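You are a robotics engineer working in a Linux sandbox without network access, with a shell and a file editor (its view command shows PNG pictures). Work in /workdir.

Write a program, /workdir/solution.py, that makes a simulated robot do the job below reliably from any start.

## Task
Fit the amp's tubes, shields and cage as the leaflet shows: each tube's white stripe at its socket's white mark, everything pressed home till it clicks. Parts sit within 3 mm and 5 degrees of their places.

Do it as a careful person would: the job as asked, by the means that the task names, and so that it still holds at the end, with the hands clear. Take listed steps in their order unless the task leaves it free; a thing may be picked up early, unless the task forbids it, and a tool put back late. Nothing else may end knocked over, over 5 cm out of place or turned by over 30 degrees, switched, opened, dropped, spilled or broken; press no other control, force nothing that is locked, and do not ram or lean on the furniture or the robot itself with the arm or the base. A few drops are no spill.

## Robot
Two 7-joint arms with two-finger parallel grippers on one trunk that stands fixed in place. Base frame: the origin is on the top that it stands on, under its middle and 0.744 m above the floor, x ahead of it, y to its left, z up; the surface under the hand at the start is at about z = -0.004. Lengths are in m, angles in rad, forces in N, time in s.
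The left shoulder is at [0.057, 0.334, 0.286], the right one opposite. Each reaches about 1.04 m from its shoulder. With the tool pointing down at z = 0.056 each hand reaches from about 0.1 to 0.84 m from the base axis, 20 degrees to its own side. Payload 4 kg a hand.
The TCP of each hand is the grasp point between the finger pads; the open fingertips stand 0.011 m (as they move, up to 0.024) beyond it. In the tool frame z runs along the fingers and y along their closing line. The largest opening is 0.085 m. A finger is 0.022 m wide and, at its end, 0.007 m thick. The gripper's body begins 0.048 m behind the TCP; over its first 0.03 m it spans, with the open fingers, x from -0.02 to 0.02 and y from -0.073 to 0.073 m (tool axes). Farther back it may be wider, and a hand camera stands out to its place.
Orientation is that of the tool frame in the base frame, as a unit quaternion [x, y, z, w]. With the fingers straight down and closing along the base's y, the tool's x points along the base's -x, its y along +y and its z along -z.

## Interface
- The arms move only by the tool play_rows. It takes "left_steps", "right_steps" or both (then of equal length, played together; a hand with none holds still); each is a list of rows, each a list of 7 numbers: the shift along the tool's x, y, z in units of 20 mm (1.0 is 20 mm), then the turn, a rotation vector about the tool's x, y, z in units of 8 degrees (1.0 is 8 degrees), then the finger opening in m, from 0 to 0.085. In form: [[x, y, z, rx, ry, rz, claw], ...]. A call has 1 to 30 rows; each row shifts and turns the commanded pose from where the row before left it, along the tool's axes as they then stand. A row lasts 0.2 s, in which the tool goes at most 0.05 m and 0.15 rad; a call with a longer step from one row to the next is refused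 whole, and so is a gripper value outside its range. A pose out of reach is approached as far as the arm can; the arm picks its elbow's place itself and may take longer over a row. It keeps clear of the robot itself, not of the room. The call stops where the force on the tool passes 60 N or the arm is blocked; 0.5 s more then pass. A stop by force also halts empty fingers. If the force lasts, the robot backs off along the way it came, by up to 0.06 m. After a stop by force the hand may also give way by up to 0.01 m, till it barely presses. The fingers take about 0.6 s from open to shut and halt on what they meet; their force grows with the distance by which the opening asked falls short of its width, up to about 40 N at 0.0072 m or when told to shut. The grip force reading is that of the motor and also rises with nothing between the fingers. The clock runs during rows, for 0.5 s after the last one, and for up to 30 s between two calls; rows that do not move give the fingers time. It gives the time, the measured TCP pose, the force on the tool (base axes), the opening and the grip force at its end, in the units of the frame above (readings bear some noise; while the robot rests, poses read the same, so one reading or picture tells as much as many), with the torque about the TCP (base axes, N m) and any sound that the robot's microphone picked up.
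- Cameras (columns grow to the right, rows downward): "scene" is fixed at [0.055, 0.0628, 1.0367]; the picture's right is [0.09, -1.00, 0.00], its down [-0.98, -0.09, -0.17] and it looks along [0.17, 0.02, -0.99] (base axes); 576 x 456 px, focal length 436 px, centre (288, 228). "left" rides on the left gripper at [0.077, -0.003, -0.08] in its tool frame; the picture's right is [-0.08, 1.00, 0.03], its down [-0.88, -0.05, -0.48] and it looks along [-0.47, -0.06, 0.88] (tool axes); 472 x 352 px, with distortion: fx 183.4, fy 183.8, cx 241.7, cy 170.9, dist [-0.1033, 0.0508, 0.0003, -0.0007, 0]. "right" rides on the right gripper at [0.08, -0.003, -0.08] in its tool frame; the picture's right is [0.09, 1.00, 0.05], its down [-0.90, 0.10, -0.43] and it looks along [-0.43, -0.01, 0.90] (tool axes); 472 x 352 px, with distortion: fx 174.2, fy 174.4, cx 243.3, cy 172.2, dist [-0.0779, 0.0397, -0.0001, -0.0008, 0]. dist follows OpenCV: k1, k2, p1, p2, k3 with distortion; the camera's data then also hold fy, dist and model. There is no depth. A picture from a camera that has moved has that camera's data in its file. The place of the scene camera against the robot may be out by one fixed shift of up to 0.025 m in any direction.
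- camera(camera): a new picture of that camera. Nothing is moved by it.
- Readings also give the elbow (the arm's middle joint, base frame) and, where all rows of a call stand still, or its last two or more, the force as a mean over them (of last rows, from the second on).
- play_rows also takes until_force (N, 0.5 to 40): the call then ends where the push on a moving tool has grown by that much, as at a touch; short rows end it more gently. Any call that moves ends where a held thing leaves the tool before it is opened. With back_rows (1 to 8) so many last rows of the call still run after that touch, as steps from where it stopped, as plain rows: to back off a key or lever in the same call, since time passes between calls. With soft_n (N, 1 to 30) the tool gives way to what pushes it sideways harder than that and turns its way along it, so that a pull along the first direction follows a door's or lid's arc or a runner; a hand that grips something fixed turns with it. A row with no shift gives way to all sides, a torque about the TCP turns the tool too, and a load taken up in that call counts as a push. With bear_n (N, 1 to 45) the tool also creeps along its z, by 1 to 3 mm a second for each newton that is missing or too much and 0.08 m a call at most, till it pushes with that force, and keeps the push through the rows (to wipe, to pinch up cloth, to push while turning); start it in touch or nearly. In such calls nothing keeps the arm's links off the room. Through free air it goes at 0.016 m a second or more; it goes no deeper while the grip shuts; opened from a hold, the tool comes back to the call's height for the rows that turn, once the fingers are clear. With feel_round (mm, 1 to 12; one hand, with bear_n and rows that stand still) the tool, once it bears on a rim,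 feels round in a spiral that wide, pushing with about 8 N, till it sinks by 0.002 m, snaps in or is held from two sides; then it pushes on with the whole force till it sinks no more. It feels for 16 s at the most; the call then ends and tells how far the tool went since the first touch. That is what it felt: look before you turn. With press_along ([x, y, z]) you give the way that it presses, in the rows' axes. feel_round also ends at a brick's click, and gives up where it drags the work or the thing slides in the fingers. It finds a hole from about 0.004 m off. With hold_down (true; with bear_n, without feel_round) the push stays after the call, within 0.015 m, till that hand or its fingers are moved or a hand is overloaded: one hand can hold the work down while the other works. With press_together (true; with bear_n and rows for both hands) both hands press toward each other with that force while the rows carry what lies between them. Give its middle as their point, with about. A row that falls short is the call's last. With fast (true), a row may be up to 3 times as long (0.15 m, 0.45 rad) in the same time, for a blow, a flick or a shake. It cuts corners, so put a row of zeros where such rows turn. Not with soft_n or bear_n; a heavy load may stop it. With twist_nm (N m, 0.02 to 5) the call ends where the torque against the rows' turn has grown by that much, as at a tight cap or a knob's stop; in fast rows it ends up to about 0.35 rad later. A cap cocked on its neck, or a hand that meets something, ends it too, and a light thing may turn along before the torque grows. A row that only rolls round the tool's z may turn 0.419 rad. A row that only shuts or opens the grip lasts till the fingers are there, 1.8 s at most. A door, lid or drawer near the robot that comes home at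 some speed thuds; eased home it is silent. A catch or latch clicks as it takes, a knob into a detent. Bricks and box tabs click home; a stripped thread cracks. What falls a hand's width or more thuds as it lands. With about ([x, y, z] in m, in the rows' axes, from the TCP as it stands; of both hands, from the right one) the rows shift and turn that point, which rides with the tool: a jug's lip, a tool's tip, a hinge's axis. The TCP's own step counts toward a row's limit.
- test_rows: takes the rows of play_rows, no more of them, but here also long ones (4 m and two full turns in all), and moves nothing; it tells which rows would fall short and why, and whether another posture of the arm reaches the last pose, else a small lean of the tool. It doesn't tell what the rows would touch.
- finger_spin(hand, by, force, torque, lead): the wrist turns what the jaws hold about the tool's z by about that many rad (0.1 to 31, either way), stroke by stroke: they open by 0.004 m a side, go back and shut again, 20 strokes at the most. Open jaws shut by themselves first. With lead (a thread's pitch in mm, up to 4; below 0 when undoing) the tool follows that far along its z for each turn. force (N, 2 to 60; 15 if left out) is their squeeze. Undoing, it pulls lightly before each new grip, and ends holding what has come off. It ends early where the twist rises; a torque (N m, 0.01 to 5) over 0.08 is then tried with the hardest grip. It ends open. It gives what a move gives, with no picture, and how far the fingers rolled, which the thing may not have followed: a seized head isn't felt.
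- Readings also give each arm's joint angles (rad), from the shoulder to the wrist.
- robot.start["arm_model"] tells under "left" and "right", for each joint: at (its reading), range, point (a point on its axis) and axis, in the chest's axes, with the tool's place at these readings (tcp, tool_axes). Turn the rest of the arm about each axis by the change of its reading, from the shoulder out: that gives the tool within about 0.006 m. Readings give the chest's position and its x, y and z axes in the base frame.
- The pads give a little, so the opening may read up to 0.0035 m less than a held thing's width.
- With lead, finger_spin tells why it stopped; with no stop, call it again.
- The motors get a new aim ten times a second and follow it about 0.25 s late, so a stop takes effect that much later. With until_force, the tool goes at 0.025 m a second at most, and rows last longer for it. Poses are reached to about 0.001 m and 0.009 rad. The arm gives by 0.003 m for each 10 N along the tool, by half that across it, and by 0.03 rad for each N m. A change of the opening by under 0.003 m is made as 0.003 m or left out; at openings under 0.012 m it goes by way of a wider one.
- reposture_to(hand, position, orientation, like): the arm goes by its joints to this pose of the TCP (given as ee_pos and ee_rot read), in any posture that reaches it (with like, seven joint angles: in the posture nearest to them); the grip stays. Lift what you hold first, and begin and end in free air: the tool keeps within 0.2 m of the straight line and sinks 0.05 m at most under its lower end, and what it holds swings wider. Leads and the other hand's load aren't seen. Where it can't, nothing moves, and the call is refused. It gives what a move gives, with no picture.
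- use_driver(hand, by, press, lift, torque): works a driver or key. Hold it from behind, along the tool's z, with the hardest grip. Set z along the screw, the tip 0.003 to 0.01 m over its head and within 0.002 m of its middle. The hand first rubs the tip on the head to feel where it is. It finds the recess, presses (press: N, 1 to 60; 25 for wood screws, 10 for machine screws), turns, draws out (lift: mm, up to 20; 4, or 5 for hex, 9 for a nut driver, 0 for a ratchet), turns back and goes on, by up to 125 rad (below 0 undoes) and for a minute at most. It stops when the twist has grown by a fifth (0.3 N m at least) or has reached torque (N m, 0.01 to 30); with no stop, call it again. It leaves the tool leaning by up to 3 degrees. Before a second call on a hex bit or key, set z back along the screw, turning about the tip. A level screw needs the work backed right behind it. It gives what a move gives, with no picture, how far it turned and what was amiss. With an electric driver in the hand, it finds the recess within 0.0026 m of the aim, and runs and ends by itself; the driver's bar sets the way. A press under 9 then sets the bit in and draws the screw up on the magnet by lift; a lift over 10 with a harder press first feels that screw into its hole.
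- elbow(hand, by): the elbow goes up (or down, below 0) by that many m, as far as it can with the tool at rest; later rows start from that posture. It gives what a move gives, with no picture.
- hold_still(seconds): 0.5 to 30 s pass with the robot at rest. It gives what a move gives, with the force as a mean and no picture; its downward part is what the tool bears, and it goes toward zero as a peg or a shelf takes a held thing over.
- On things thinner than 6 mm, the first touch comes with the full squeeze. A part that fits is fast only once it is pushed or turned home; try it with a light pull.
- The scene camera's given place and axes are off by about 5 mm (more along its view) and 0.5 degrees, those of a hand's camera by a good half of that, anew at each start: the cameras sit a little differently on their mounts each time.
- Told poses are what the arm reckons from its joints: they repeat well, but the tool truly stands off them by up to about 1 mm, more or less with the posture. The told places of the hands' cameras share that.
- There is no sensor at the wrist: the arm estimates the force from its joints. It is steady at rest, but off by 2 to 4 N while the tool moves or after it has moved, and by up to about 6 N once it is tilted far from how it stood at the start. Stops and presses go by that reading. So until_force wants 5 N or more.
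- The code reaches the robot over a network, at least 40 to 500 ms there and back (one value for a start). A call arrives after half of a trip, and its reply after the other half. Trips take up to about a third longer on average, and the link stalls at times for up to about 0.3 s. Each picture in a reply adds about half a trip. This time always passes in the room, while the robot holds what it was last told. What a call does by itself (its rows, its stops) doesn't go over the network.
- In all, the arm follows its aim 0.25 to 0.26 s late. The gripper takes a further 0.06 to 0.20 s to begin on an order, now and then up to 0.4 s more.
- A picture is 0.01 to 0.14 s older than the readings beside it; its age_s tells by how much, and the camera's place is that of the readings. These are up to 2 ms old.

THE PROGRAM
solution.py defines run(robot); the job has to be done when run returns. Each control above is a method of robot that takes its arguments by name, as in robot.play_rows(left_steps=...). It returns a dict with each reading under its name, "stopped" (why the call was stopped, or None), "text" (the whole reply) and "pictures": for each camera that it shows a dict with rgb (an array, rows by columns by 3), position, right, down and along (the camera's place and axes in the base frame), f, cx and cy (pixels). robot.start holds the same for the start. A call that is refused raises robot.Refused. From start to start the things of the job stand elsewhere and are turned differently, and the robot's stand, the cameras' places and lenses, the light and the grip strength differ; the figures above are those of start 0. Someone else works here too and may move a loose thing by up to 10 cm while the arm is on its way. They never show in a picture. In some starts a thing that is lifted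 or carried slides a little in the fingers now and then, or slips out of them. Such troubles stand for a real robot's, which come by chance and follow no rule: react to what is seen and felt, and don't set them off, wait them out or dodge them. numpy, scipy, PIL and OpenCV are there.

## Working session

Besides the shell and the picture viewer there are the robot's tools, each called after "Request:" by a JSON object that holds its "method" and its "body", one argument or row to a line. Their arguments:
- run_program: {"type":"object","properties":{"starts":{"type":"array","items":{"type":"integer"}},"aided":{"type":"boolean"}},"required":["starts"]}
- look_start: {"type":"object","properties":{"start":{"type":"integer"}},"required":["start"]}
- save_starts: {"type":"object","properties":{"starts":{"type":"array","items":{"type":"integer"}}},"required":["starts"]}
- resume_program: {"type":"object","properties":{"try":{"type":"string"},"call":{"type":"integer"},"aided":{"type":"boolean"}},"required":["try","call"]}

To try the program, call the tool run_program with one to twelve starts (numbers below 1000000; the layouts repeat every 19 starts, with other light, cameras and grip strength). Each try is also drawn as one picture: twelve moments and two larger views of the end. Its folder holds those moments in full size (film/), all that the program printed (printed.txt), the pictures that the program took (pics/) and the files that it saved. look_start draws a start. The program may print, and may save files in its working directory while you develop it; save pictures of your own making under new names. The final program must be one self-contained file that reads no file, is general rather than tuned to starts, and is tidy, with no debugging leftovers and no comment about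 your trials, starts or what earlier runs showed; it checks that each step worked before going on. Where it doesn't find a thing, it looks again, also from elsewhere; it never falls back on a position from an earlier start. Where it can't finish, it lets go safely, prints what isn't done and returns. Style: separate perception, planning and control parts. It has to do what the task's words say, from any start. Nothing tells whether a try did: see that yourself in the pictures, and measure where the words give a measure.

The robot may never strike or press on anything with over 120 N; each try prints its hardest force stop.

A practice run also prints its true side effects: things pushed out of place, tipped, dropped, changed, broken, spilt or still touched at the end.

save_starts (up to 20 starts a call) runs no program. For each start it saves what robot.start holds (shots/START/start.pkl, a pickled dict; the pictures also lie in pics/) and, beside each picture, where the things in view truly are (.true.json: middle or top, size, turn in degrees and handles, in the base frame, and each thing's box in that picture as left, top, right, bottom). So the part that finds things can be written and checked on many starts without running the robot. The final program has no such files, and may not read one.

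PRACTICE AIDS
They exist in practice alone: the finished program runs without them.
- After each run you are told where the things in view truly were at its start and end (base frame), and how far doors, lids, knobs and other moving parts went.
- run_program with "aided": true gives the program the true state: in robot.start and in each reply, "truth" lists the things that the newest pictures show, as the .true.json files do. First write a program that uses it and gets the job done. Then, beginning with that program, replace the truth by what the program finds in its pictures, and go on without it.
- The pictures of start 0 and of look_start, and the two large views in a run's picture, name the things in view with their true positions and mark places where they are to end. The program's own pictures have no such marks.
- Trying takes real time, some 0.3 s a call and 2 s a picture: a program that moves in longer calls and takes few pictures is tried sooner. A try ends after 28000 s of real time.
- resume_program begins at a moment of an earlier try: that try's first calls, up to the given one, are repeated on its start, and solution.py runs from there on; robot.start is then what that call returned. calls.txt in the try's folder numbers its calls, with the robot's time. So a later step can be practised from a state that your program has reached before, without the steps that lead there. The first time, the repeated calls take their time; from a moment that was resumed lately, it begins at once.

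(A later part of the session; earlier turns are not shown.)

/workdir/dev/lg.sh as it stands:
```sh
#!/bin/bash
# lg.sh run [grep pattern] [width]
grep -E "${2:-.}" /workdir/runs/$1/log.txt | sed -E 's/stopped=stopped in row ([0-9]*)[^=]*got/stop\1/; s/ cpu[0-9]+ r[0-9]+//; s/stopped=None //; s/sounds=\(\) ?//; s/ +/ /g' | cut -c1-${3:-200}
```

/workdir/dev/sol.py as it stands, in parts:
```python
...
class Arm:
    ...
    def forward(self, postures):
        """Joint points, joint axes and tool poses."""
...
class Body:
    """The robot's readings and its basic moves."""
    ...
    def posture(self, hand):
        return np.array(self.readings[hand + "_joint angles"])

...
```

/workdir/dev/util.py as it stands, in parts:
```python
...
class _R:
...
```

```bash
cd /workdir && cat > dev/t_sing.py <<'E'
exec(open('/workdir/dev/util.py').read())
import re
b=Body(_R(0))
def sig(arm,q):
    p,a,t=arm.forward(q)
    J=np.concatenate([np.cross(a,t[:,None,:3,3]-p),0.3*a],-1)
    return np.linalg.svd(J,compute_uv=False)[:,-1]
rows=[]
for f in sorted(glob.glob('/workdir/runs/02[01]_*/log.txt')):
    for l in open(f):
        m=re.search(r'refused +hand=(\w+) a=\[(.*?)\] b=\[(.*?)\]',l)
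        if m:
            a,c=(np.array(m[i].split(),float) for i in (2,3)); arm=b.arms[m[1]]
            s=sig(arm,np.linspace(a,c,21))
            rows.append((s[0],s[10],s[-1],s.min(),f.split('/')[3],l.split()[0],a))
for r in sorted(rows,key=lambda r:min(r[0],r[1],r[2]))[:40]: print('%.4f %.4f %.4f min %.4f'%r[:4],*r[4:])
print(len(rows), np.percentile([r[0] for r in rows],[10,25,50,75,90]))
print(sig(b.arms['left'],b.posture('left')),sig(b.arms['right'],b.posture('right')))
print(b.arms['left'].low,b.arms['left'].high)
E
python3 dev/t_sing.py; grep -rh "refused a move" runs/*/printed.txt | sort | uniq -c | sort -rn | head; grep -rh -i "Refused" runs/00*/printed.txt runs/01*/printed.txt | cut -c1-300 | sort | uniq -c | sort -rn | head
```

```text
0.0411 0.0042 0.0430 min 0.0037 020_start4 51 [ 0.037  0.724 -0.787  2.334 -1.454  0.45  -2.194]
0.0813 0.0045 0.0640 min 0.0028 021_start47 74 [-0.173  1.187 -0.642  2.232 -1.269  0.815 -1.587]
0.0422 0.0045 0.0433 min 0.0045 020_start9 48 [ 0.124  0.681 -0.634  2.363 -1.477  0.473 -2.143]
0.0050 0.0255 0.0453 min 0.0050 021_start44 93 [ 1.876  0.052  0.555  2.199 -2.096  0.035 -1.396]
0.0509 0.0052 0.0453 min 0.0037 021_start44 92 [ 2.073  0.143  0.641  2.332 -2.606 -0.419 -1.869]
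0.0789 0.0053 0.0638 min 0.0036 021_start49 63 [-0.211  1.002 -0.716  2.3   -1.333  0.838 -1.684]
0.0399 0.0054 0.0437 min 0.0048 021_start41 15 [ 0.126  0.627 -0.634  2.374 -1.484  0.45  -2.189]
0.0364 0.0062 0.0435 min 0.0045 021_start52 142 [ 0.103  0.63  -0.672  2.382 -1.499  0.414  2.19 ]
0.0272 0.0064 0.0229 min 0.0062 021_start44 160 [ 1.096  0.297 -0.154  1.808 -2.117 -0.197 -1.438]
0.0623 0.0064 0.0630 min 0.0054 021_start48 66 [-0.08   1.154 -0.894  2.169 -1.459  0.66  -1.665]
0.0065 0.0563 0.0952 min 0.0065 020_start5 39 [-0.026  0.775 -1.066  2.281 -1.548 -0.072  2.197]
0.0174 0.0066 0.0093 min 0.0052 021_start39 160 [ 1.412  0.112  0.257  2.225 -2.29  -0.145 -1.307]
0.0068 0.0211 0.0343 min 0.0031 021_start44 102 [ 1.967 -0.297  0.691  1.826 -1.691  0.    -1.775]
0.0333 0.0068 0.0432 min 0.0039 021_start48 117 [-0.012  0.536 -0.827  2.372 -1.48   0.374 -2.311]
0.0606 0.0069 0.0430 min 0.0025 020_start4 14 [-0.255  0.649 -0.695  2.424 -1.211  0.611  1.23 ]
0.0606 0.0329 0.0069 min 0.0069 020_start4 15 [-0.255  0.649 -0.695  2.424 -1.211  0.611  1.23 ]
0.0381 0.0071 0.0449 min 0.0055 021_start41 116 [ 0.073  0.641 -0.695  2.36  -1.48   0.426  2.159]
0.0405 0.0072 0.0456 min 0.0065 021_start44 156 [ 0.079  0.51  -0.695  2.368 -1.496  0.459  2.063]
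0.0279 0.0073 0.0141 min 0.0016 020_start5 134 [ 0.429 -0.129 -0.719  2.075 -2.215 -0.29  -1.175]
0.0296 0.0073 0.0418 min 0.0008 020_start7 15 [-0.002  0.728 -0.806  2.374 -1.424  0.316 -2.194]
0.0402 0.0077 0.0462 min 0.0069 020_start5 158 [ 1.595  0.236  0.154  2.347 -2.292 -0.342 -2.108]
0.0134 0.0079 0.0297 min 0.0012 021_start51 163 [ 1.     0.271 -0.227  2.072 -1.7   -0.134 -1.857]
0.0282 0.0081 0.0422 min 0.0012 021_start53 15 [ 0.014  0.656 -0.808  2.37  -1.457  0.309  2.135]
0.0289 0.0083 0.0431 min 0.0020 021_start46 130 [-0.003  0.661 -0.815  2.374 -1.457  0.318  2.128]
0.0535 0.0083 0.0607 min 0.0047 021_start53 109 [-0.066  1.129 -0.944  2.185 -1.534  0.583 -1.644]
0.0608 0.0083 0.0608 min 0.0083 021_start39 17 [-0.045  1.129 -0.874  2.206 -1.599  0.679 -1.555]
0.0300 0.0084 0.0419 min 0.0027 021_start54 116 [-0.04   0.684 -0.878  2.283 -1.384  0.293 -2.347]
0.0297 0.0084 0.0419 min 0.0039 020_start12 44 [ 0.192  0.738 -0.737  2.307 -1.541  0.332 -2.176]
0.0086 0.0274 0.0608 min 0.0023 021_start46 102 [-0.126  0.785 -1.052  2.382 -1.496  0.089 -2.178]
0.0296 0.0088 0.0442 min 0.0028 021_start47 127 [-0.019  0.66  -0.822  2.368 -1.452  0.323  2.114]
0.0271 0.0089 0.0413 min 0.0040 021_start54 37 [ 0.155  0.682 -0.787  2.365 -1.567  0.311 -2.185]
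0.0292 0.0089 0.0437 min 0.0034 021_start41 39 [-0.023  0.691 -0.824  2.372 -1.475  0.325 -2.19 ]
0.0279 0.0092 0.0435 min 0.0030 021_start52 114 [ 0.     0.649 -0.822  2.372 -1.473  0.309  2.122]
0.0461 0.0092 0.0534 min 0.0055 021_start39 158 [ 1.546  0.148  0.3    2.292 -2.634 -0.379 -1.822]
0.0461 0.0172 0.0093 min 0.0053 021_start39 159 [ 1.546  0.148  0.3    2.292 -2.634 -0.379 -1.822]
0.0093 0.0291 0.0638 min 0.0039 021_start49 64 [-0.049  0.778 -1.079  2.342 -1.566  0.105 -2.232]
0.0500 0.0093 0.0487 min 0.0069 021_start39 119 [ 2.07   0.183  0.665  2.335 -2.651 -0.374 -1.752]
0.0093 0.0321 0.0554 min 0.0093 020_start5 155 [ 0.869  0.305 -0.431  2.316 -1.765 -0.07   1.283]
0.0379 0.0093 0.0432 min 0.0088 021_start47 48 [ 0.255  0.632 -0.642  2.36  -1.634  0.44  -2.173]
0.0093 0.0293 0.0487 min 0.0093 021_start39 120 [ 1.934  0.075  0.686  2.218 -1.969  0.086 -1.456]
238 [0.0137 0.029  0.0544 0.1032 0.1359]
[0.1125] [0.1257]
[-3.0543 -2.1991 -3.0543  0.0349 -3.0543 -2.042  -3.0543] [3.0543 2.1991 3.0543 2.5307 3.0543 2.042  3.0543]
      5 the left arm refused a move: it found no way there; nothing moved [-0.442  1.248 -2.058  2.175  1.267  1.005  2.798] [-0.5181  1.1092 -1.9409  2.1695  1.156   0.8165 -1.8096] [0.06]
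      5 the left arm refused a move: it found no way there; nothing moved [ 0.112  1.712 -2.717  2.189  1.517  1.962  3.06 ] [-0.5181  1.1092 -1.9409  2.1695  1.156   0.8165 -1.8096] [0.06]
      1 the left arm refused a move: it found no way there; nothing moved [-0.442  1.248 -2.058  2.175  1.267  1.005  2.798] [-0.5181  1.1092 -1.9409  2.1695  1.156   0.8165 -1.8096] [0.0512]
      1 the left arm refused a move: it found no way there; nothing moved [ 0.112  1.712 -2.717  2.187  1.517  1.962  3.06 ] [-0.5181  1.1092 -1.9409  2.1695  1.156   0.8165 -1.8096] [0.0456]
      1 <run_path>.Setback: the left arm refused a move: it found no way there; nothing moved
      1     raise Setback(f"the {hand} arm refused a move: {refusal}") from None
      5 the left arm refused a move: it found no way there; nothing moved [-0.442  1.248 -2.058  2.175  1.267  1.005  2.798] [-0.5181  1.1092 -1.9409  2.1695  1.156   0.8165 -1.8096] [0.06]
      5 the left arm refused a move: it found no way there; nothing moved [ 0.112  1.712 -2.717  2.189  1.517  1.962  3.06 ] [-0.5181  1.1092 -1.9409  2.1695  1.156   0.8165 -1.8096] [0.06]
      1 the left arm refused a move: it found no way there; nothing moved [-0.442  1.248 -2.058  2.175  1.267  1.005  2.798] [-0.5181  1.1092 -1.9409  2.1695  1.156   0.8165 -1.8096] [0.0512]
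      1 the left arm refused a move: it found no way there; nothing moved [ 0.112  1.712 -2.717  2.187  1.517  1.962  3.06 ] [-0.5181  1.1092 -1.9409  2.1695  1.156   0.8165 -1.8096] [0.0456]
      1 REFUSED it found no way there; nothing moved [-1.237  0.684 -1.986  2.14   0.117  1.175  0.37 ] [-0.9927  1.8047 -0.8402  2.3818 -0.773   0.541  -1.8513]
      1 REFUSED it found no way there; nothing moved [-1.11   1.218 -1.382  2.26  -0.365  0.873 -0.688] [-1.0513  1.5114 -1.1111  2.3209 -0.569   0.707  -1.2696]
      1 REFUSED it found no way there; nothing moved [-1.11   1.218 -1.382  2.26  -0.365  0.873 -0.688] [-0.9927  1.8047 -0.8402  2.3818 -0.773   0.541  -1.8513]
      1 REFUSED it found no way there; nothing moved [-0.442  1.248 -2.058  2.175  1.267  1.005  2.798] [-0.5181  1.1092 -1.9409  2.1695  1.156   0.8165 -1.8096]
      1 REFUSED it found no way there; nothing moved [-0.407  0.948 -0.326  2.197 -0.457  1.48   0.122] [-0.3325  1.1632 -0.1617  2.3081 -0.8441  1.4856 -0.2648]
      1 REFUSED it found no way there; nothing moved [-0.407  0.948 -0.326  2.197 -0.457  1.48   0.122] [-0.258   1.3783  0.0026  2.4193 -1.2312  1.4911 -0.6516]
```

```bash
cd /workdir && cat dev/t_show.py; echo ------; cat dev/t_pick.py; echo ------; cat src/g_held.py; ls dev
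```

```text
exec(open('/workdir/dev/util.py').read())
import time
np.set_printoptions(precision=2)
def parked(j,hand):
    place = np.array([0.38, 0.4 if hand == "left" else -0.4, 0.36]); m=j.body.mover(hand,j.solids())
    return replace(j.body.stance(hand),posture=reachable(m,[pose(place,DOWN)])[0])
for n in map(int,sys.argv[1:]):
    j=mkjob(n); amp=j.bench.amp; P={h:parked(j,h) for h in HANDS}
    for kind in (PREAMP,CAGE):
        p=Part(kind,amp.scale,pose()); g=next(top_grasps(p,[0])); held=p.moved(inverse(g.tool))
        if kind is CAGE: j.bench.seated=[Part(k,amp.scale,pose(amp.point(pl),amp.frame[:3,:3])) for k,pl in STEPS[:-1]]; j.bench.loose=[]
        for h in HANDS:
            H=replace(P[h],width=g.width,load=part_balls(held)); t=time.time()
            sh=next(plan_showings(held,H,P[other(h)],j.solids(),amp.bench),None)
            if not sh: print(n,kind.name,h,'NONE'); continue
            tool,q,way,(vt,vq)=sh
            ok=Mover(P[other(h)],replace(H,posture=q),j.solids()).route(vq) is not None, Mover(H,P[other(h)],j.solids()).route(q) is not None
            print(n,kind.name[:3],h[0],held.moved(tool).frame[:3,3],q[:6],vq[:6],ok,'%.1fs'%(time.time()-t))
------
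exec(open('/workdir/dev/util.py').read())
import time
for n in list(map(int,sys.argv[1:])) or NUMS:
    j=mkjob(n); body=j.body; s=f'{n} '; hs=np.zeros(3)
    st=lambda part:{h:body.stance(h) for h in j.hands_for(part.middle)}
    for kind in WANT:
      for it in range(4):
        opts=[]
        for part in [p for p in j.bench.loose if p.kind is kind]:
            g=plan_grasp(grasps_of(part),st(part),j.solids(part, 0))
            opts.append((g.cost if g else 99,part,g))
        if not opts: break
        c,part,g=min(opts,key=lambda o:o[0]); 
        if c>1.5 or it: s+=f' {kind.name[:3]} '+(f'{c:.1f}{g.hand[0]}' if g else f'NONE')
        if c>2.5:
            t=time.time(); sh=plan_shove(part,j.bench,st(part),hs)
            if sh:
                s+=f" [{'P' if sh.part else 'H'}{sh.grasp.hand[0]} {sh.grasp.cost:.1f} {sh.shift[0]*1e3:.0f},{sh.shift[1]*1e3:.0f},{np.degrees(sh.shift[2]):.0f} n{DEBUG['shoves'][1]} {time.time()-t:.0f}s]"
                if sh.part: part.frame=sh.motions[-1]@part.frame
                else: j.bench=j.bench.with_holder_moved(sh.motions[-1]); hs+=sh.shift
                continue
            s+=f' [FAIL {time.time()-t:.0f}s]'
        j.bench.loose.remove(part); break
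    print(s,flush=True)
------
# ======================================================================================
# Perception: parts in a hand, and the tubes' stripes
# ======================================================================================

def fit_held(part, views, way=0.008):
    """A held part fitted to views, all in the tool frame. It may have slid and turned between the pads."""
    pads = EZ * 0.012
    freedoms = [slide(EX * way), slide(EZ * way), pivot(pads, EY * 20 * way), slide(EY * 0.0015), pivot(pads, EX * 0.04)]
    if part.kind is CAGE or abs(part.axis[2]) < 0.9:
        freedoms.append(pivot(pads, EZ * 0.04))
    return fit_part(part, freedoms, views, (), (1.0, 0.4, 0.15))


def slid_by(part, before, after):
    """How far a part held by its top has slid out between two views of that hand's own camera.

    The light on it changes as the hand turns, so only the directions of its edges are compared.
    """
    def edge_directions(view, reach):
        sheet = sheet_at(pose(carry(part.frame, EZ * (part.length - 0.022)), axes_from(EX, EZ)),
                         (reach, 0.8 * part.radius), step)
        along, across = np.gradient(np.log(blur(sample(view.tone, before.project(sheet)).mean(-1), 1.2) + 0.1))
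        rise = along + 1j * across
        doubled = rise ** 2 / (np.abs(rise) ** 2 + 0.02 ** 2)
        return np.float32(np.dstack([doubled.real, doubled.imag]))

    step, most = 0.0004, 0.012
    match = cv2.matchTemplate(edge_directions(after, 0.036 + most), edge_directions(before, 0.036), cv2.TM_CCORR_NORMED)
    DEBUG["slid"] = match.ravel()  # DEV
    return step * match.argmax() - most


def stripe_angle(part, views, solids=()):
    """The angle about the tube's axis from its x to the white stripe; None if it isn't seen.

    A highlight on the base looks like the stripe but moves with the viewpoint, so each spot counts
    with the lesser of what its two best views show.
    """
    angles = angles_to(360, 1)
    places = grid(angles, (0.0145, 0.016, 0.026, 0.0275, 0.029, 0.0305))
    points = part.point((part.kind.radius + 0.0006) * heading(places[:, 0]) + places[:, 1:] * EZ).reshape(360, -1, 3)
    facing, ridges = [], []
    for view in views:
        white = np.median(sample(view.tone, view.project(points)).min(-1), axis=1)
        white = np.log(ndimage.uniform_filter1d(white, 7, mode="wrap") + 0.1)
        ridges.append(ndimage.uniform_filter1d(white, 9, mode="wrap") - np.maximum(np.roll(white, 17), np.roll(white, -17)))
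        toward = unit(carry(inverse(part.frame), view.eye) * [1, 1, 0])
        facing.append(np.where(view.sees(points, solids).all(1), heading(angles) @ toward, 0))
    order = np.argsort(facing, axis=0)[-2:]
    weights, best = (np.take_along_axis(np.array(values), order, 0) for values in (facing, ridges))
    evidence = np.where(weights.min(0) > 0.35, best.min(0), 0)
    peak = int(evidence.argmax())
    DEBUG["stripe"] = evidence[peak], np.roll(evidence, -peak)[20:-20].max()  # DEV
    if evidence[peak] < 0.15:
        return None
    near = np.arange(peak - 12, peak + 13)
    masses = [np.maximum(ridges[k][near % 360] - 0.4 * ridges[k][near % 360].max(), 0) for k in order[:, peak]]
    DEBUG["stripes"] = [np.average(near, weights=mass) for mass in masses], weights[:, peak]  # DEV
    return np.radians(np.average([np.average(near, weights=mass) for mass in masses], weights=weights[:, peak] ** 4))
__pycache__
bench_0.pkl
bench_1.pkl
bench_10.pkl
bench_11.pkl
bench_12.pkl
bench_13.pkl
bench_14.pkl
bench_15.pkl
bench_16.pkl
bench_17.pkl
bench_18.pkl
bench_2.pkl
bench_20.pkl
bench_22.pkl
bench_28.pkl
bench_3.pkl
bench_4.pkl
bench_5.pkl
bench_6.pkl
bench_7.pkl
bench_8.pkl
bench_9.pkl
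cal.pkl
e1.py
e2.py
e3.py
exp_base.py
fit.txt
fits.pkl
harness.py
lg.sh
m1.py
m10.py
m11.py
m12.py
m13.py
m14.py
m15.py
m16.py
m17.py
m2.py
m3.py
m4.py
m5.py
m6.py
m7.py
m8.py
m9.py
mk.sh
mkbench.py
mont.py
names.py
plans.pkl
rep.py
s1.py
s2.py
s3.py
s4.py
s5.py
sheet.py
sol.py
sur.pkl
surveys.py
t_arm.py
t_cal.py
t_ex.py
t_fit.py
t_follow.py
t_hover.py
t_job_old.py
t_leaf.py
t_pick.py
t_show.py
t_sing.py
t_slide.py
t_stripe.py
t_sur.py
t_watch.py
util.py
```

```bash
cd /workdir && for r in 39 41 51; do echo == $r; dev/lg.sh 021_start$r . 260 | sed 's/TRUTH.*//' | grep -B7 -A2 thud | cut -c1-230; done 2>&1 | head -70
```

```text
== 39
125 c735 t1523 hold rectifier hand=right slid=0 match=0.4941733 
126 c740 t1539 hold rectifier hand=right slid=0.0096 match=0.37748104 
127 c740 t1539 setback text=the rectifier has slid in the fingers
128 c742 t1542 checkpoint 
129 c743 t1543 refused hand=right a=[-0.511 0.222 -1.141 1.929 0.183 1.169 -0.658] b=[-0.3457 0.403 -2.166 2.3088 0.8684 1.0471 -2.8258]
130 c766 t1574 inspect rectifier hand=right score=0.5931 foot=[ 0.0038 -0.0014 0.1154] axis=[-0.0371 0.0166 -0.9992] stripe=3.138 ev=(1.4936543 -0.02033323) at=[ 0.1732 -0.0609 0.1894] 
131 c767 t1574 hold rectifier hand=right slid=0 match=0.39092907 
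132 c769 t1584 event call=reposture_to heard=thud stopped=stopped (right hand): the held thing left the tool; the commanded pose is now the measured one L=(0.38 0.3998 0.3599) R=(0.2013 0.0545 0.1996)
133 c769 t1584 setback text=the right arm was stopped: stopped (right hand): the held thing left the tool; the commanded pose is now the measured one
134 c773 t1594 checkpoint 
--
233 c1286 t2669 reach hand=left short=0.003908 force=[ 1.1 -2.5 -3.8]
234 c1287 t2671 shut hand=left width=0 expected=0.05444 force=[ 5.8 16.9 -2.2]
235 c1289 t2674 setback text=the left hand did not get its grip
236 c1293 t2684 checkpoint 
237 c1302 t2702 offer cage hand=right score=0.1456 shift=[0.0156 0.0025 0.0106] 
238 c1302 t2702 setback text=the left hand can't get at the top of the cage
239 c1306 t2710 checkpoint 
240 c1308 t2714 event call=reposture_to heard=thud stopped=stopped (right hand): the held thing left the tool; the commanded pose is now the measured one L=(0.38 0.4001 0.3602) R=(0.2469 -0.2124 0.2792)
241 c1308 t2714 setback text=the right arm was stopped: stopped (right hand): the held thing left the tool; the commanded pose is now the measured one
242 c1312 t2721 checkpoint 
== 41
161 c839 t1689 checkpoint 
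162 c849 t1723 examine cage score=0.4921 shift=[ 0.0004 0.0004 -0.0009] ends=(-2.0923963 0.62489486) 
163 c849 t1723 grasp cage cost=0.6562
164 c853 t1736 confirm cage score=0.5772 shift=[-0.0004 -0.0004 0. ] 
165 c856 t1741 reach hand=right short=0.0005602 force=[ 3.1 -4.5 -0.5]
166 c857 t1742 shut hand=right width=0.0021 expected=0.003 force=[ 3.4 -2.3 -0.1]
167 c859 t1745 refused hand=right a=[-0.162 0.955 -1.295 2.402 1.183 1.564 3.002] b=[-1.4996 0.2354 -1.8174 1.3049 -0.228 1.4572 2.5505]
168 c860 t1749 event call=reposture_to heard=thud stopped=stopped (right hand): the held thing left the tool; the commanded pose is now the measured one L=(0.3799 0.4004 0.3598) R=(0.3278 -0.283 0.2656)
169 c860 t1749 setback text=the right arm was stopped: stopped (right hand): the held thing left the tool; the commanded pose is now the measured one
170 c864 t1755 checkpoint 
== 51
```

```bash
cd /workdir && for r in runs/021_*; do r=${r#runs/}; echo == $r; dev/lg.sh $r . 200 | sed 's/TRUTH.*//' | sed -n '/examine cage/,$p' | grep -vE "refused|checkpoint|lower|hover|verify|examine|confirm|survey|pressed|reach" | sed -E 's/the commanded pose is now the measured one//; s/stripe=.*//; s/match=.*//' | cut -c1-150; done 2>&1
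```

```text
== 021_start39
227 c1256 t2608 grasp cage cost=0.3343
230 c1263 t2621 shut hand=right width=0.002 expected=0.003 force=[-1.6 1.5 0.9]
231 c1277 t2652 offer cage hand=right score=0.1754 shift=[-0.0124 0.0005 0.0105] 
232 c1282 t2660 offer cage hand=right score=0.1381 shift=[ 0.0186 -0.0042 0.0049] 
234 c1287 t2671 shut hand=left width=0 expected=0.05444 force=[ 5.8 16.9 -2.2]
235 c1289 t2674 setback text=the left hand did not get its grip
237 c1302 t2702 offer cage hand=right score=0.1456 shift=[0.0156 0.0025 0.0106] 
238 c1302 t2702 setback text=the left hand can't get at the top of the cage
240 c1308 t2714 event call=reposture_to heard=thud stopped=stopped (right hand): the held thing left the tool;  L=(0.38 0.4001 0.3602) R=(0.2469 -0.21
241 c1308 t2714 setback text=the right arm was stopped: stopped (right hand): the held thing left the tool; 
245 c1381 t2862 grasp cage cost=0.5626
248 c1390 t2883 shut hand=right width=0.002 expected=0.003 force=[ 1.1 1.2 -2. ]
249 c1392 t2886 setback text=there is no clear route for the right arm
252 c1408 t2970 offer cage hand=right score=0.1865 shift=[-0.0143 -0.0011 0.0095] 
253 c1411 t2975 offer cage hand=right score=0.5204 shift=[-0.0105 0.0005 0.0135] 
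255 c1416 t2985 shut hand=left width=0.0548 expected=0.05444 force=[ 2.3 -1.6 -3.6]
257 c1438 t3030 inspect cage hand=left score=0.3221 foot=[-0.0012 0.0009 0.1002] axis=[-0.0181 -0.0073 -0.9998] 
258 c1439 t3030 hold cage hand=left slid=0.0036 
259 c1439 t3030 setback text=the cage has slid in the fingers
261 c1458 t3056 inspect cage hand=left score=0.4326 foot=[-0.0058 0.0006 0.1064] axis=[ 0.0191 -0.0044 -0.9998] 
262 c1459 t3056 hold cage hand=left slid=0 
263 c1463 t3068 hold cage hand=left slid=0 
265 c1465 t3073 hold cage hand=left slid=0 
267 c1479 t3088 event call=play_rows heard=snap L=(0.3279 -0.1605 0.1631) R=(0.3795 -0.4 0.3603)
== 021_start40
139 c755 t1653 grasp cage cost=None
141 c760 t1665 touch stop9 height=0.001433 force=[-2.2 -2.5 1.9]
142 c763 t1668 shove what=cage plan=[-0.0067 -0.0134 0. ] force=[ 0.7 -0.3 8.3] went=[-0.005 -0.0117 0. ]
144 c775 t1697 grasp cage cost=0.68
147 c783 t1716 shut hand=right width=0.0021 expected=0.003 force=[ 0.8 -2.7 1.6]
148 c795 t1740 offer cage hand=right score=0.7015 shift=[ 0.0001 -0.0002 -0.0012] 
149 c798 t1746 offer cage hand=right score=0.7235 shift=[-0.0001 0. -0.0001] 
151 c803 t1756 shut hand=left width=0.0514 expected=0.05146 force=[-0.3 -1.5 2.6]
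153 c823 t1792 inspect cage hand=left score=0.5738 foot=[ 0.0007 -0.0003 0.094 ] axis=[-0.0046 0.0025 -1. ] 
154 c824 t1792 hold cage hand=left slid=0 
155 c827 t1801 hold cage hand=left slid=0 
157 c829 t1807 hold cage hand=left slid=0 
158 c831 t1810 event call=play_rows heard=snap stop7 L=(0.3575 0.0167 0.1486) R=(0.38 -0.3999 0.3596)
== 021_start41
163 c849 t1723 grasp cage cost=0.6562
166 c857 t1742 shut hand=right width=0.0021 expected=0.003 force=[ 3.4 -2.3 -0.1]
168 c860 t1749 event call=reposture_to heard=thud stopped=stopped (right hand): the held thing left the tool;  L=(0.3799 0.4004 0.3598) R=(0.3278 -0.2
169 c860 t1749 setback text=the right arm was stopped: stopped (right hand): the held thing left the tool; 
173 c933 t1886 grasp cage cost=0.1856
176 c940 t1899 shut hand=right width=0.0021 expected=0.003 force=[-0.7 -0.1 1.9]
177 c952 t1923 offer cage hand=right score=0.5298 shift=[ 0.0006 -0. -0.0012] 
178 c955 t1927 offer cage hand=right score=0.5269 shift=[ 0.0001 -0.0002 0.0003] 
180 c960 t1936 shut hand=left width=0.057 expected=0.05713 force=[-2.8 -1.3 1.8]
181 c980 t1965 inspect cage hand=left score=0.5185 foot=[0.0061 0.0003 0.1078] axis=[-0.0342 -0.0015 -0.9994] 
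182 c981 t1965 hold cage hand=left slid=0 
183 c985 t1975 hold cage hand=left slid=0 
185 c987 t1980 hold cage hand=left slid=0 
187 c990 t1984 event call=play_rows heard=snap L=(0.3372 -0.1299 0.1731) R=(0.3802 -0.4 0.3597)
== 021_start44
205 c1143 t2565 grasp cage cost=None
207 c1148 t2578 touch stop10 height=-0.002439 force=[ 0.3 -0.6 1.9]
208 c1151 t2581 shove what=cage plan=[-0.0087 0.0122 0. ] force=[ 3.1 -2.8 8.2] went=[-0.0077 0.0117 0. ]
210 c1161 t2609 grasp cage cost=0.4622
213 c1169 t2629 shut hand=right width=0 expected=0.003 force=[ 1.8 -2.2 0.9]
214 c1171 t2633 setback text=the right hand did not get its grip
218 c1247 t2829 grasp cage cost=None
220 c1252 t2840 touch stop10 height=-0.001861 force=[ 0.4 -0.6 2.8]
221 c1255 t2845 shove what=cage plan=[-0. 0. -0.5236] force=[ 0.3 -0.8 7.2] went=[ 0.0006 -0.0007 -0.0002]
223 c1267 t2880 grasp cage cost=1.004
226 c1277 t2902 shut hand=left width=0.002 expected=0.003 force=[-1. 1.6 0.3]
227 c1291 t2941 offer cage hand=left score=0.6593 shift=[-0.0002 -0.0001 0.0013] 
228 c1297 t2950 offer cage hand=left score=0.6539 shift=[-0.0001 0.0003 0.0001] 
230 c1302 t2960 shut hand=right width=0.0558 expected=0.05532 force=[ 2.5 -4.6 -0.3]
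231 c1322 t2993 inspect cage hand=right score=0.6654 foot=[ 0.0003 -0.0001 0.1077] axis=[-0.0048 0.0036 -1. ] 
232 c1323 t2993 hold cage hand=right slid=0 
233 c1328 t3005 hold cage hand=right slid=0.0036 
234 c1328 t3005 setback text=the cage has slid in the fingers
236 c1349 t3036 inspect cage hand=right score=0.4046 foot=[-0.0089 0.0014 0.1147] axis=[ 0.0527 -0.0038 -0.9986] 
237 c1350 t3036 hold cage hand=right slid=0.0016 
238 c1350 t3036 setback text=the cage has slid in the fingers
240 c1369 t3074 inspect cage hand=right score=0.6742 foot=[-0.0084 0.0002 0.1142] axis=[ 0.0546 -0.003 -0.9985] 
241 c1370 t3074 hold cage hand=right slid=0 
242 c1374 t3083 hold cage hand=right slid=0 
244 c1376 t3089 hold cage hand=right slid=0 
248 c1391 t3106 hold cage hand=right slid=-0.0064 
249 c1404 t3124 event call=play_rows heard=snap L=(0.3801 0.4 0.36) R=(0.3282 -0.0994 0.1982)
251 c1405 t3126 event call=play_rows heard=None stopped=stopped in row 1 (right hand): the held thing left the tool;  L=(0.3802 0.3999 0.3599) R=(0.32
== 021_start46
146 c682 t1303 grasp cage cost=0.3073
149 c689 t1315 shut hand=right width=0.002 expected=0.003 force=[ 0.4 -0.4 -0.3]
150 c701 t1338 offer cage hand=right score=0.5981 shift=[ 0.0002 -0.0006 0.0006] 
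151 c705 t1344 offer cage hand=right score=0.5837 shift=[-0.0001 -0.0001 0.0001] 
153 c710 t1352 shut hand=left width=0.0496 expected=0.04964 force=[-1. 0.4 -0.8]
157 c732 t1390 inspect cage hand=left score=0.6226 foot=[ 0.0003 -0. 0.0909] axis=[ 0.0032 -0.0014 -1. ] 
158 c733 t1390 hold cage hand=left slid=0 
159 c737 t1399 hold cage hand=left slid=0 
161 c739 t1404 hold cage hand=left slid=0 
163 c746 t1411 event call=play_rows heard=snap L=(0.3215 -0.0326 0.15) R=(0.3795 -0.3995 0.3595)
== 021_start47
167 c726 t1535 grasp cage cost=0.1631
170 c734 t1548 shut hand=right width=0.0021 expected=0.003 force=[ 3.8 1.5 -1.6]
171 c746 t1574 offer cage hand=right score=0.5232 shift=[ 0.0008 0.0004 -0.0019] 
172 c752 t1582 offer cage hand=right score=0.5096 shift=[-0.0002 0.0001 0. ] 
174 c757 t1590 shut hand=left width=0.0531 expected=0.053 force=[ 1.4 -0.1 1.7]
175 c776 t1620 inspect cage hand=left score=0.6165 foot=[-0.0002 0.0003 0.0959] axis=[ 0.0113 -0.0034 -0.9999] 
176 c777 t1620 hold cage hand=left slid=0 
177 c781 t1629 hold cage hand=left slid=0 
179 c783 t1634 hold cage hand=left slid=0 
192 c824 t1678 event call=play_rows heard=snap L=(0.3356 -0.0573 0.1586) R=(0.38 -0.3999 0.3602)
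== 021_start48
158 c748 t1766 grasp cage cost=0.1846
161 c755 t1780 shut hand=right width=0.002 expected=0.003 force=[ 1.9 -3.8 -1.9]
162 c769 t1814 offer cage hand=right score=0.5273 shift=[-0.0013 -0.001 0.0013] 
163 c772 t1818 offer cage hand=right score=0.5484 shift=[ 0.0006 0.0016 -0.001 ] 
165 c777 t1828 shut hand=left width=0.0524 expected=0.05248 force=[-0.7 0.5 -0.3]
167 c797 t1860 inspect cage hand=left score=0.5444 foot=[-0.0002 -0.0003 0.0969] axis=[ 0.0046 0.0014 -1. ] 
168 c798 t1860 hold cage hand=left slid=0 
169 c802 t1872 hold cage hand=left slid=0 
171 c804 t1877 hold cage hand=left slid=0 
172 c806 t1881 event call=play_rows heard=snap stop7 L=(0.2861 -0.0719 0.1546) R=(0.38 -0.3998 0.36)
== 021_start49
143 c689 t1647 grasp cage cost=0.8927
146 c699 t1674 shut hand=left width=0.002 expected=0.003 force=[0.8 2.5 2.9]
148 c714 t1720 offer cage hand=left score=0.659 shift=[-0.0002 -0.0003 -0.0001] 
149 c717 t1725 offer cage hand=left score=0.6459 shift=[-0.0001 -0.0001 0.0001] 
151 c722 t1735 shut hand=right width=0.0553 expected=0.05516 force=[-2.5 -2. 2.2]
152 c742 t1773 inspect cage hand=right score=0.6874 foot=[ 0.0006 -0. 0.1018] axis=[-0.0007 0.0015 -1. ] 
153 c743 t1773 hold cage hand=right slid=0 
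154 c748 t1787 hold cage hand=right slid=0 
156 c750 t1793 hold cage hand=right slid=0 
157 c752 t1797 event call=play_rows heard=snap stop7 L=(0.3798 0.3998 0.3597) R=(0.3368 -0.0633 0.163)
== 021_start51
179 c1230 t2518 grasp cage cost=0.08596
182 c1237 t2531 shut hand=right width=0 expected=0.003 force=[-1.1 -1.8 -2.5]
183 c1239 t2534 setback text=the right hand did not get its grip
187 c1302 t2673 grasp cage cost=0.2823
190 c1310 t2685 shut hand=right width=0.0019 expected=0.003 force=[-0.9 -1.6 -1.2]
191 c1315 t2698 event call=reposture_to heard=None stopped=stopped (right hand): the held thing left the tool;  L=(0.3801 0.3997 0.3604) R=(0.3592 -0.
192 c1315 t2698 setback text=the right arm was stopped: stopped (right hand): the held thing left the tool; 
196 c1381 t2854 grasp cage cost=None
198 c1386 t2866 touch stop9 height=2.085e-05 force=[-1.8 -1.1 -0.5]
199 c1389 t2870 shove what=cage plan=[-0.0186 -0.0464 0. ] force=[-1.7 1.3 7.5] went=[-0.0188 -0.045 -0.0002]
201 c1399 t2893 grasp cage cost=0.3
204 c1407 t2906 shut hand=right width=0.0019 expected=0.003 force=[-2.1 -0.6 -1.6]
205 c1415 t2922 offer cage hand=right score=0.5808 shift=[-0. -0.001 0.0001] 
206 c1418 t2926 offer cage hand=right score=0.592 shift=[ 0.0001 0. -0.0002] 
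208 c1423 t2934 shut hand=left width=0.0556 expected=0.05554 force=[ 1.8 2.9 -0.9]
209 c1442 t2962 inspect cage hand=left score=0.2836 foot=[ 0.0059 -0.0007 0.0983] axis=[-0.0468 0.0054 -0.9989] 
210 c1443 t2962 hold cage hand=left slid=0.008 
211 c1443 t2962 setback text=the cage has slid in the fingers
213 c1462 t2986 inspect cage hand=left score=0.4442 foot=[ 0.0068 -0.0006 0.1131] axis=[-0.047 -0.0001 -0.9989] 
214 c1463 t2986 hold cage hand=left slid=0 
215 c1466 t2994 hold cage hand=left slid=0 
217 c1468 t2999 hold cage hand=left slid=0 
223 c1491 t3021 event call=play_rows heard=snap L=(0.3123 0.0235 0.1732) R=(0.3797 -0.3996 0.36)
== 021_start52
157 c746 t1427 grasp cage cost=1.075
160 c755 t1447 shut hand=left width=0.002 expected=0.003 force=[2.7 1.6 0.4]
161 c769 t1483 offer cage hand=left score=0.4858 shift=[ 0.002 -0.0026 0.0009] 
162 c769 t1483 setback text=the right hand can't get at the top of the cage
164 c781 t1506 offer cage hand=left score=0.555 shift=[-0.0007 0.0025 0.0004] 
165 c787 t1513 offer cage hand=left score=0.5502 shift=[-0.0002 -0.0002 0. ] 
167 c792 t1521 shut hand=right width=0.0507 expected=0.05081 force=[ 2. 0.7 -1.3]
168 c812 t1551 inspect cage hand=right score=0.394 foot=[0.0023 0.0007 0.0918] axis=[-0.0133 0.0036 -0.9999] 
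169 c813 t1551 hold cage hand=right slid=0 
170 c817 t1561 hold cage hand=right slid=0 
172 c819 t1566 hold cage hand=right slid=0 
189 c870 t1614 event call=play_rows heard=snap L=(0.3799 0.4002 0.3595) R=(0.3468 -0.1118 0.1523)
== 021_start53
145 c699 t1460 grasp cage cost=0.6384
148 c707 t1476 shut hand=right width=0.0019 expected=0.003 force=[ 1.9 -0.6 0.2]
149 c719 t1509 offer cage hand=right score=0.7562 shift=[-0.0001 -0.0004 -0.0004] 
150 c719 t1509 setback text=the left hand can't get at the top of the cage
152 c730 t1529 offer cage hand=right score=0.6276 shift=[-0.0002 -0.0002 0.0001] 
153 c733 t1533 offer cage hand=right score=0.6542 shift=[ 0. 0.0001 -0.0001] 
155 c738 t1541 shut hand=left width=0.0505 expected=0.05056 force=[ 2.5 1.9 -0.3]
158 c759 t1576 inspect cage hand=left score=0.6346 foot=[0.0003 0.0001 0.0928] axis=[-0.0044 0.001 -1. ] 
159 c760 t1576 hold cage hand=left slid=0 
160 c764 t1584 hold cage hand=left slid=0 
162 c766 t1589 hold cage hand=left slid=0 
164 c776 t1599 event call=play_rows heard=snap L=(0.3222 -0.0272 0.1507) R=(0.38 -0.4 0.3604)
== 021_start54
129 c611 t1345 grasp cage cost=None
131 c620 t1368 touch stop10 height=-0.0004877 force=[ 0.3 -1. 2.7]
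132 c623 t1374 shove what=cage plan=[0. 0. 1.0472] force=[-0.6 0.7 9.4] went=[0.0003 0.0006 0.0002]
134 c634 t1396 setback text=the cage is not where it was expected
138 c705 t1547 grasp cage cost=None
140 c710 t1557 touch stop9 height=-0.0001659 force=[-0.3 -0.5 4.2]
141 c713 t1562 shove what=cage plan=[0. 0. 0.5236] force=[-0.1 0.2 9.3] went=[ 0.0011 0.0003 -0.0002]
143 c724 t1584 grasp cage cost=None
145 c727 t1593 setback text=the cage has moved
149 c788 t1707 grasp cage cost=None
151 c793 t1718 touch stop10 height=-0.0004085 force=[ 0.4 -0.4 4. ]
152 c796 t1723 shove what=cage plan=[0. 0. 0.5236] force=[-1.4 0.4 9. ] went=[0.001 0.0001 0.0002]
154 c806 t1746 setback text=the cage is not where it was expected
158 c868 t1882 grasp cage cost=0.1025
161 c877 t1898 shut hand=right width=0.002 expected=0.003 force=[1.3 0.4 2.9]
162 c886 t1917 offer cage hand=right score=0.8112 shift=[-0.0013 0.0007 0.0003] 
163 c890 t1924 offer cage hand=right score=0.7499 shift=[ 0.0006 -0.0006 -0.0004] 
165 c895 t1933 shut hand=left width=0.05 expected=0.04987 force=[ 0.8 -2.2 0.9]
166 c917 t1969 inspect cage hand=left score=0.6152 foot=[-0.0001 0.0003 0.0912] axis=[-0.002 -0.004 -1. ] 
167 c918 t1969 hold cage hand=left slid=0 
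168 c922 t1979 hold cage hand=left slid=0 
170 c924 t1984 hold cage hand=left slid=0 
174 c941 t2004 event call=play_rows heard=snap L=(0.3433 0.0366 0.1447) R=(0.3797 -0.4 0.3603)
```

```bash
cd /workdir && dev/lg.sh 021_start51 . 420 | sed -n 177,190p; dev/lg.sh 021_start44 . 420 | sed -n 209,217p; cat src/e_parts.py
```

```text
177 c1222 t2495 checkpoint 
178 c1230 t2518 examine cage score=0.2786 shift=[-0. -0.0008 -0.0008] ends=(-0.9911955 -1.0112811) TRUTH [([0.584, -0.117, 0.02], 80.0, 90)]
179 c1230 t2518 grasp cage cost=0.08596
180 c1233 t2525 confirm cage score=0.3318 shift=[-0. 0.0034 0. ] TRUTH [([0.584, -0.117, 0.02], 80.0, 90)]
181 c1236 t2530 reach hand=right short=0.0005671 force=[-2. -1.7 -1.9]
182 c1237 t2531 shut hand=right width=0 expected=0.003 force=[-1.1 -1.8 -2.5]
183 c1239 t2534 setback text=the right hand did not get its grip
184 c1242 t2541 checkpoint 
185 c1296 t2650 survey found=((cage 0.41 [ 0.5943 -0.0948 0.0204]))
186 c1302 t2673 examine cage score=0.5202 shift=[ 0.0001 -0. -0.0012] ends=(-2.2085867 -0.3403652) TRUTH [([0.594, -0.095, 0.02], 73.0, 90)]
187 c1302 t2673 grasp cage cost=0.2823
188 c1306 t2679 confirm cage score=0.589 shift=[0.0025 0. 0. ] TRUTH [([0.594, -0.095, 0.02], 73.0, 90)]
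189 c1309 t2684 reach hand=right short=0.000776 force=[-1.5 -2.6 -0.9]
190 c1310 t2685 shut hand=right width=0.0019 expected=0.003 force=[-0.9 -1.6 -1.2]
209 c1161 t2609 examine cage score=0.279 shift=[-0.0004 0.0002 -0.0004] ends=(-1.1259029 -1.3181181) TRUTH [([0.365, -0.333, 0.026], 59.0, 90)]
210 c1161 t2609 grasp cage cost=0.4622
211 c1165 t2622 confirm cage score=0.3277 shift=[0.0011 0.0006 0. ] TRUTH [([0.365, -0.333, 0.026], 59.0, 90)]
212 c1168 t2628 reach hand=right short=9.946e-05 force=[ 1.8 -2.1 0.9]
213 c1169 t2629 shut hand=right width=0 expected=0.003 force=[ 1.8 -2.2 0.9]
214 c1171 t2633 setback text=the right hand did not get its grip
215 c1175 t2641 checkpoint 
216 c1239 t2798 survey found=((cage 0.39 [ 0.3711 -0.3115 0.0266]))
217 c1247 t2829 examine cage score=0.413 shift=[-0.0001 -0.0006 -0.0001] ends=(-2.4330137 0.4320611) TRUTH [([0.372, -0.312, 0.026], 66.0, 90)]
# ======================================================================================
# Perception: the parts
# ======================================================================================

PLAIN_BASE = (-45, -20, 20, 45), (0.0155, 0.027, 0.03)


def ramp(value, zero, one):
    return np.clip((value - zero) / (one - zero), 0, 1)


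def hues(tone, floor=0.02):
    """Red over green and green over blue, as logarithms."""
    logs = np.log(tone + floor)
    return logs[..., 0] - logs[..., 1], logs[..., 1] - logs[..., 2]


def greyness(tone):
    return ramp(np.hypot(*hues(tone, 0.4)), 0.28, 0.14)


def colour_match(kind, tone):
    """From 0 to 1: how well colours suit a tube's base, a shield or the cage."""
    level, (red, yellow) = tone.mean(-1), hues(tone)
    if kind is PREAMP:
        return (ramp(red, 0.15, 0.32) * ramp(red, 0.95, 0.7) * ramp(yellow, 0, 0.15)
                * ramp(level, 2.0, 1.5) * ramp(level, 0.25, 0.45))
    if kind is RECTIFIER:
        return ramp(red, 0.55, 0.8) * ramp(tone[..., 0], 0.3, 0.5)
    if kind is SHIELD:
        return greyness(tone) * ramp(level, 0.25, 0.45)
    return greyness(tone) * (ramp(level, 0.85, 0.5) if kind is POWER else ramp(level, 0.7, 0.4))


def part_outline(part, eye):
    kind, scale = part.kind, part.scale
    if kind is CAGE:
        return box_outline(eye, *part.corners)
    if kind is SHIELD:
        return drum_outline(eye, 0, part.length, part.radius)
    from_above = unit(eye)[2] > 0.5
    return scale * np.vstack([
        drum_outline(eye / scale, 0.002, PINS - 0.002, 0.0037, rims=(False, False))[:2 * (unit(eye)[2] < 0.3)],
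        drum_outline(eye / scale, PINS, BASE_TOP, kind.radius, lids=(True, False)),
        drum_outline(eye / scale, BASE_TOP + 0.003, kind.length - 0.012, kind.top_radius,
                     rims=(False, from_above), lids=(False, False))])


def fit_part(part, freedoms, views, solids=(), rounds=(1.0, 0.25)):
    frame, support = fit_outline(partial(part_outline, part), part.frame, freedoms, views, solids, rounds)
    return replace(part, frame=frame, score=support)


def near_side(part, view, radius, angles, heights):
    """Points on a cylinder round the part's axis, at angles from the side that faces the camera."""
    eye = carry(inverse(part.frame), view.eye)
    places = grid(np.arctan2(eye[1], eye[0]) + np.radians(angles), heights)
    return part.point(radius * heading(places[:, 0]) + places[:, 1:] * EZ)


def sheen(shield, view, solids):
    """How much the light changes round a shield; flat things show none. None if it isn't seen."""
    points = near_side(shield, view, SHIELD.radius, range(-40, 41, 10), np.linspace(0.012, 0.065, 6)).reshape(9, 6, 3)
    seen = view.sees(points, solids).all(0)
    if seen.sum() < 3:
        return None
    light = np.median(sample(view.tone, view.project(points[:, seen])).mean(-1), axis=1)
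    return ramp(np.median(np.abs(np.diff(np.log(light + 0.1)))), 0.005, 0.09)


def lettering(tube, view, solids):
    """How much a tube's label stands out from its base. None if it isn't seen."""
    label = view.colours(near_side(tube, view, tube.kind.radius, range(-50, 51, 10), (0.02, 0.022)), solids)
    plain = view.colours(near_side(tube, view, tube.kind.radius, *PLAIN_BASE), solids)
    if len(label) <= 8 or len(plain) <= 4:
        return None
    return ramp(np.percentile(label[:, 2], 70) / np.median(plain[:, 2]), 0.9, 1.5)


def likeness(part, views, solids=()):
    """From 0 to 1: how well the colours seen at the part's place suit it."""
    kind, body, dimness, marks = part.kind, [[0.0]], [[1.0]], []
    is_lying = abs(part.axis[2]) < 0.5
    for view in views:
        if kind is CAGE:
            points = part.point(grid([0], np.linspace(-0.05, 0.05, 7), np.linspace(0.005, 0.1, 7)))
        elif abs(unit(view.eye - part.middle) @ part.axis) > 0.94:
            continue
        elif kind is SHIELD:
            points = near_side(part, view, kind.radius, (-62, 62), np.linspace(0.01, 0.067, 6))
            around = view.colours(near_side(part, view, 0.034, (-90, 90), np.linspace(-0.02, 0.1, 8)), solids)
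            if len(around):
                dimness.append(ramp(view.colours(points, solids).mean(-1) / np.median(around), 1.6, 1.15) ** 2)
        else:
            points = near_side(part, view, kind.radius, *PLAIN_BASE)
            inner = near_side(part, view, 0.004, (-50, 0, 50), np.linspace(0.045, kind.length - 0.008, 5))
            tone = view.colours(inner, solids)
            dimness.append(greyness(tone) * ramp(tone.mean(-1), 1.15, 0.8) ** is_lying)
        body.append(colour_match(kind, view.colours(points, solids)))
        if is_lying and kind is not CAGE:
            marks.append((lettering if kind.is_tube else sheen)(part, view, solids))
    marked = np.median([mark for mark in marks if mark is not None] or [0.4 if marks else 1.0])
    return float(np.concatenate(body).mean() * np.concatenate(dimness).mean() * marked)


def top_evidence(part, views, solids=()):
    """Above zero if a shield's or the cage's top is where its frame has it, below if at its foot.

    A shield's lid has a dark hole in its middle. The cage's plain cross bar lies nearer to its top.
    """
    def lid_contrast(trial, view, eye):
        ring, hole = (trial.point(circle(EZ * SHIELD.length, radius).reshape(-1, 3)) for radius in (0.0115, 0.002))
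        if unit(eye - EZ * trial.length)[2] > 0.3 and view.sees(ring, solids).all():
            return np.log(np.percentile(view.colours(ring).mean(-1), 15) / np.median(view.colours(hole))) - 0.1

    def bar_plainness(trial, view, eye):
        bar = trial.point(grid([np.sign(eye[0]) * CAGE.radius], np.linspace(-0.05, 0.05, 100),
                               CAGE_BAR + np.linspace(-0.0012, 0.0012, 5)))
        if abs(unit(eye - EZ * trial.length / 2)[0]) > 0.45 and view.sees(bar, solids).all():
            along = np.log(view.colours(bar).reshape(100, -1).mean(1))
            return np.log(0.04 / (np.std(along - ndimage.gaussian_filter1d(along, 5)) + 0.005))

    def evidence(trial):
        cue = lid_contrast if part.kind is SHIELD else bar_plainness
        found = [cue(trial, view, carry(inverse(trial.frame), view.eye)) for view in views]
        return np.mean([value for value in found if value is not None] or [0.0])

    DEBUG["ends"] = evidence(part), evidence(part.flipped())  # DEV
    return evidence(part) - evidence(part.flipped())


def resting(kind, amp, place, axes):
    """A part with the given axes that rests on the bench with its anchor over a place."""
    part = Part(kind, amp.scale, pose(axes=axes))
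    height = np.abs(axes[2]) @ np.diff(part.corners, axis=0)[0] / 2
    return part.moved(pose(np.append(place[:2], amp.bench + height) - part.point(EZ * kind.anchor)))


def lying_poses(kind, amp, place):
    sides = (EZ,) if kind is not CAGE else (EZ, None)
    return [resting(kind, amp, place, axes_from(axis, np.cross(axis, EZ) if side is None else side))
            for axis in heading(angles_to(360 if kind.is_tube else 180, 20)) for side in sides]


def staggered(parts, first):
    """Each part at three places along its axis."""
    return [part.moved(pose(way * part.axis)) for way in first + 0.005 * np.arange(3) for part in parts]


def standing_poses(kind, amp, place):
    return [resting(kind, amp, place, turn(EZ * angle))
            for angle in angles_to(180 if kind is CAGE else 1, 20)]


def nearest_views(views, point, solids, count):
    seeing = [view for view in views if view.sees(point[None], solids)[0]]
    return sorted(seeing, key=lambda view: np.linalg.norm(view.eye - point) / view.focal[0])[:count]


def best_fit(guesses, views, solids, way):
    """The guess that fits edges and colours best, once each has settled on the bench."""
    def settle(part, share):
        is_lying = abs(part.axis[2]) < 0.5
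        freedoms = on_bench(part.point(EZ * part.kind.anchor), way, 0.2)
        if is_lying and part.kind.is_tube:
            freedoms[:2] = slide(0.0025 * part.axis), slide(way * np.cross(part.axis, EZ))
        part = fit_part(part, freedoms[:2 + (is_lying or part.kind is CAGE)], views, solids, (share,))
        return replace(part, score=part.score * np.sqrt(likeness(part, views, solids)))

    if guesses[0].kind.is_tube and max(likeness(part, views, solids) for part in guesses[::3]) < 0.05:
        return guesses[0]
    return settle(max((settle(part, 1.0) for part in guesses), key=lambda part: part.score), 0.4)


def refine(part, views, solids):
    """A loose part fitted to close views with all its freedoms, and turned the right way round."""
    guesses, anchor = [part], part.point(EZ * part.kind.anchor)
    if part.kind.is_tube and part.axis[2] < 0.9:
        guesses = staggered([part.moved(expm(pivot(anchor, EZ * angle))) for angle in angles_to(360, 20)], -0.005)
    part = best_fit(guesses, views, solids, 0.006)
    tilts = [pivot(anchor, 0.05 * part.frame[:3, i]) for i in range(3 if part.kind is CAGE else 2)]
    part = fit_part(part, [slide(0.002 * way) for way in (EX, EY, EZ)] + tilts * int(abs(part.axis[2]) < 0.9), views, solids)
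    part.score *= np.sqrt(likeness(part, views, solids))
    return part if part.kind.is_tube or top_evidence(part, views, solids) > 0 else part.flipped()
```

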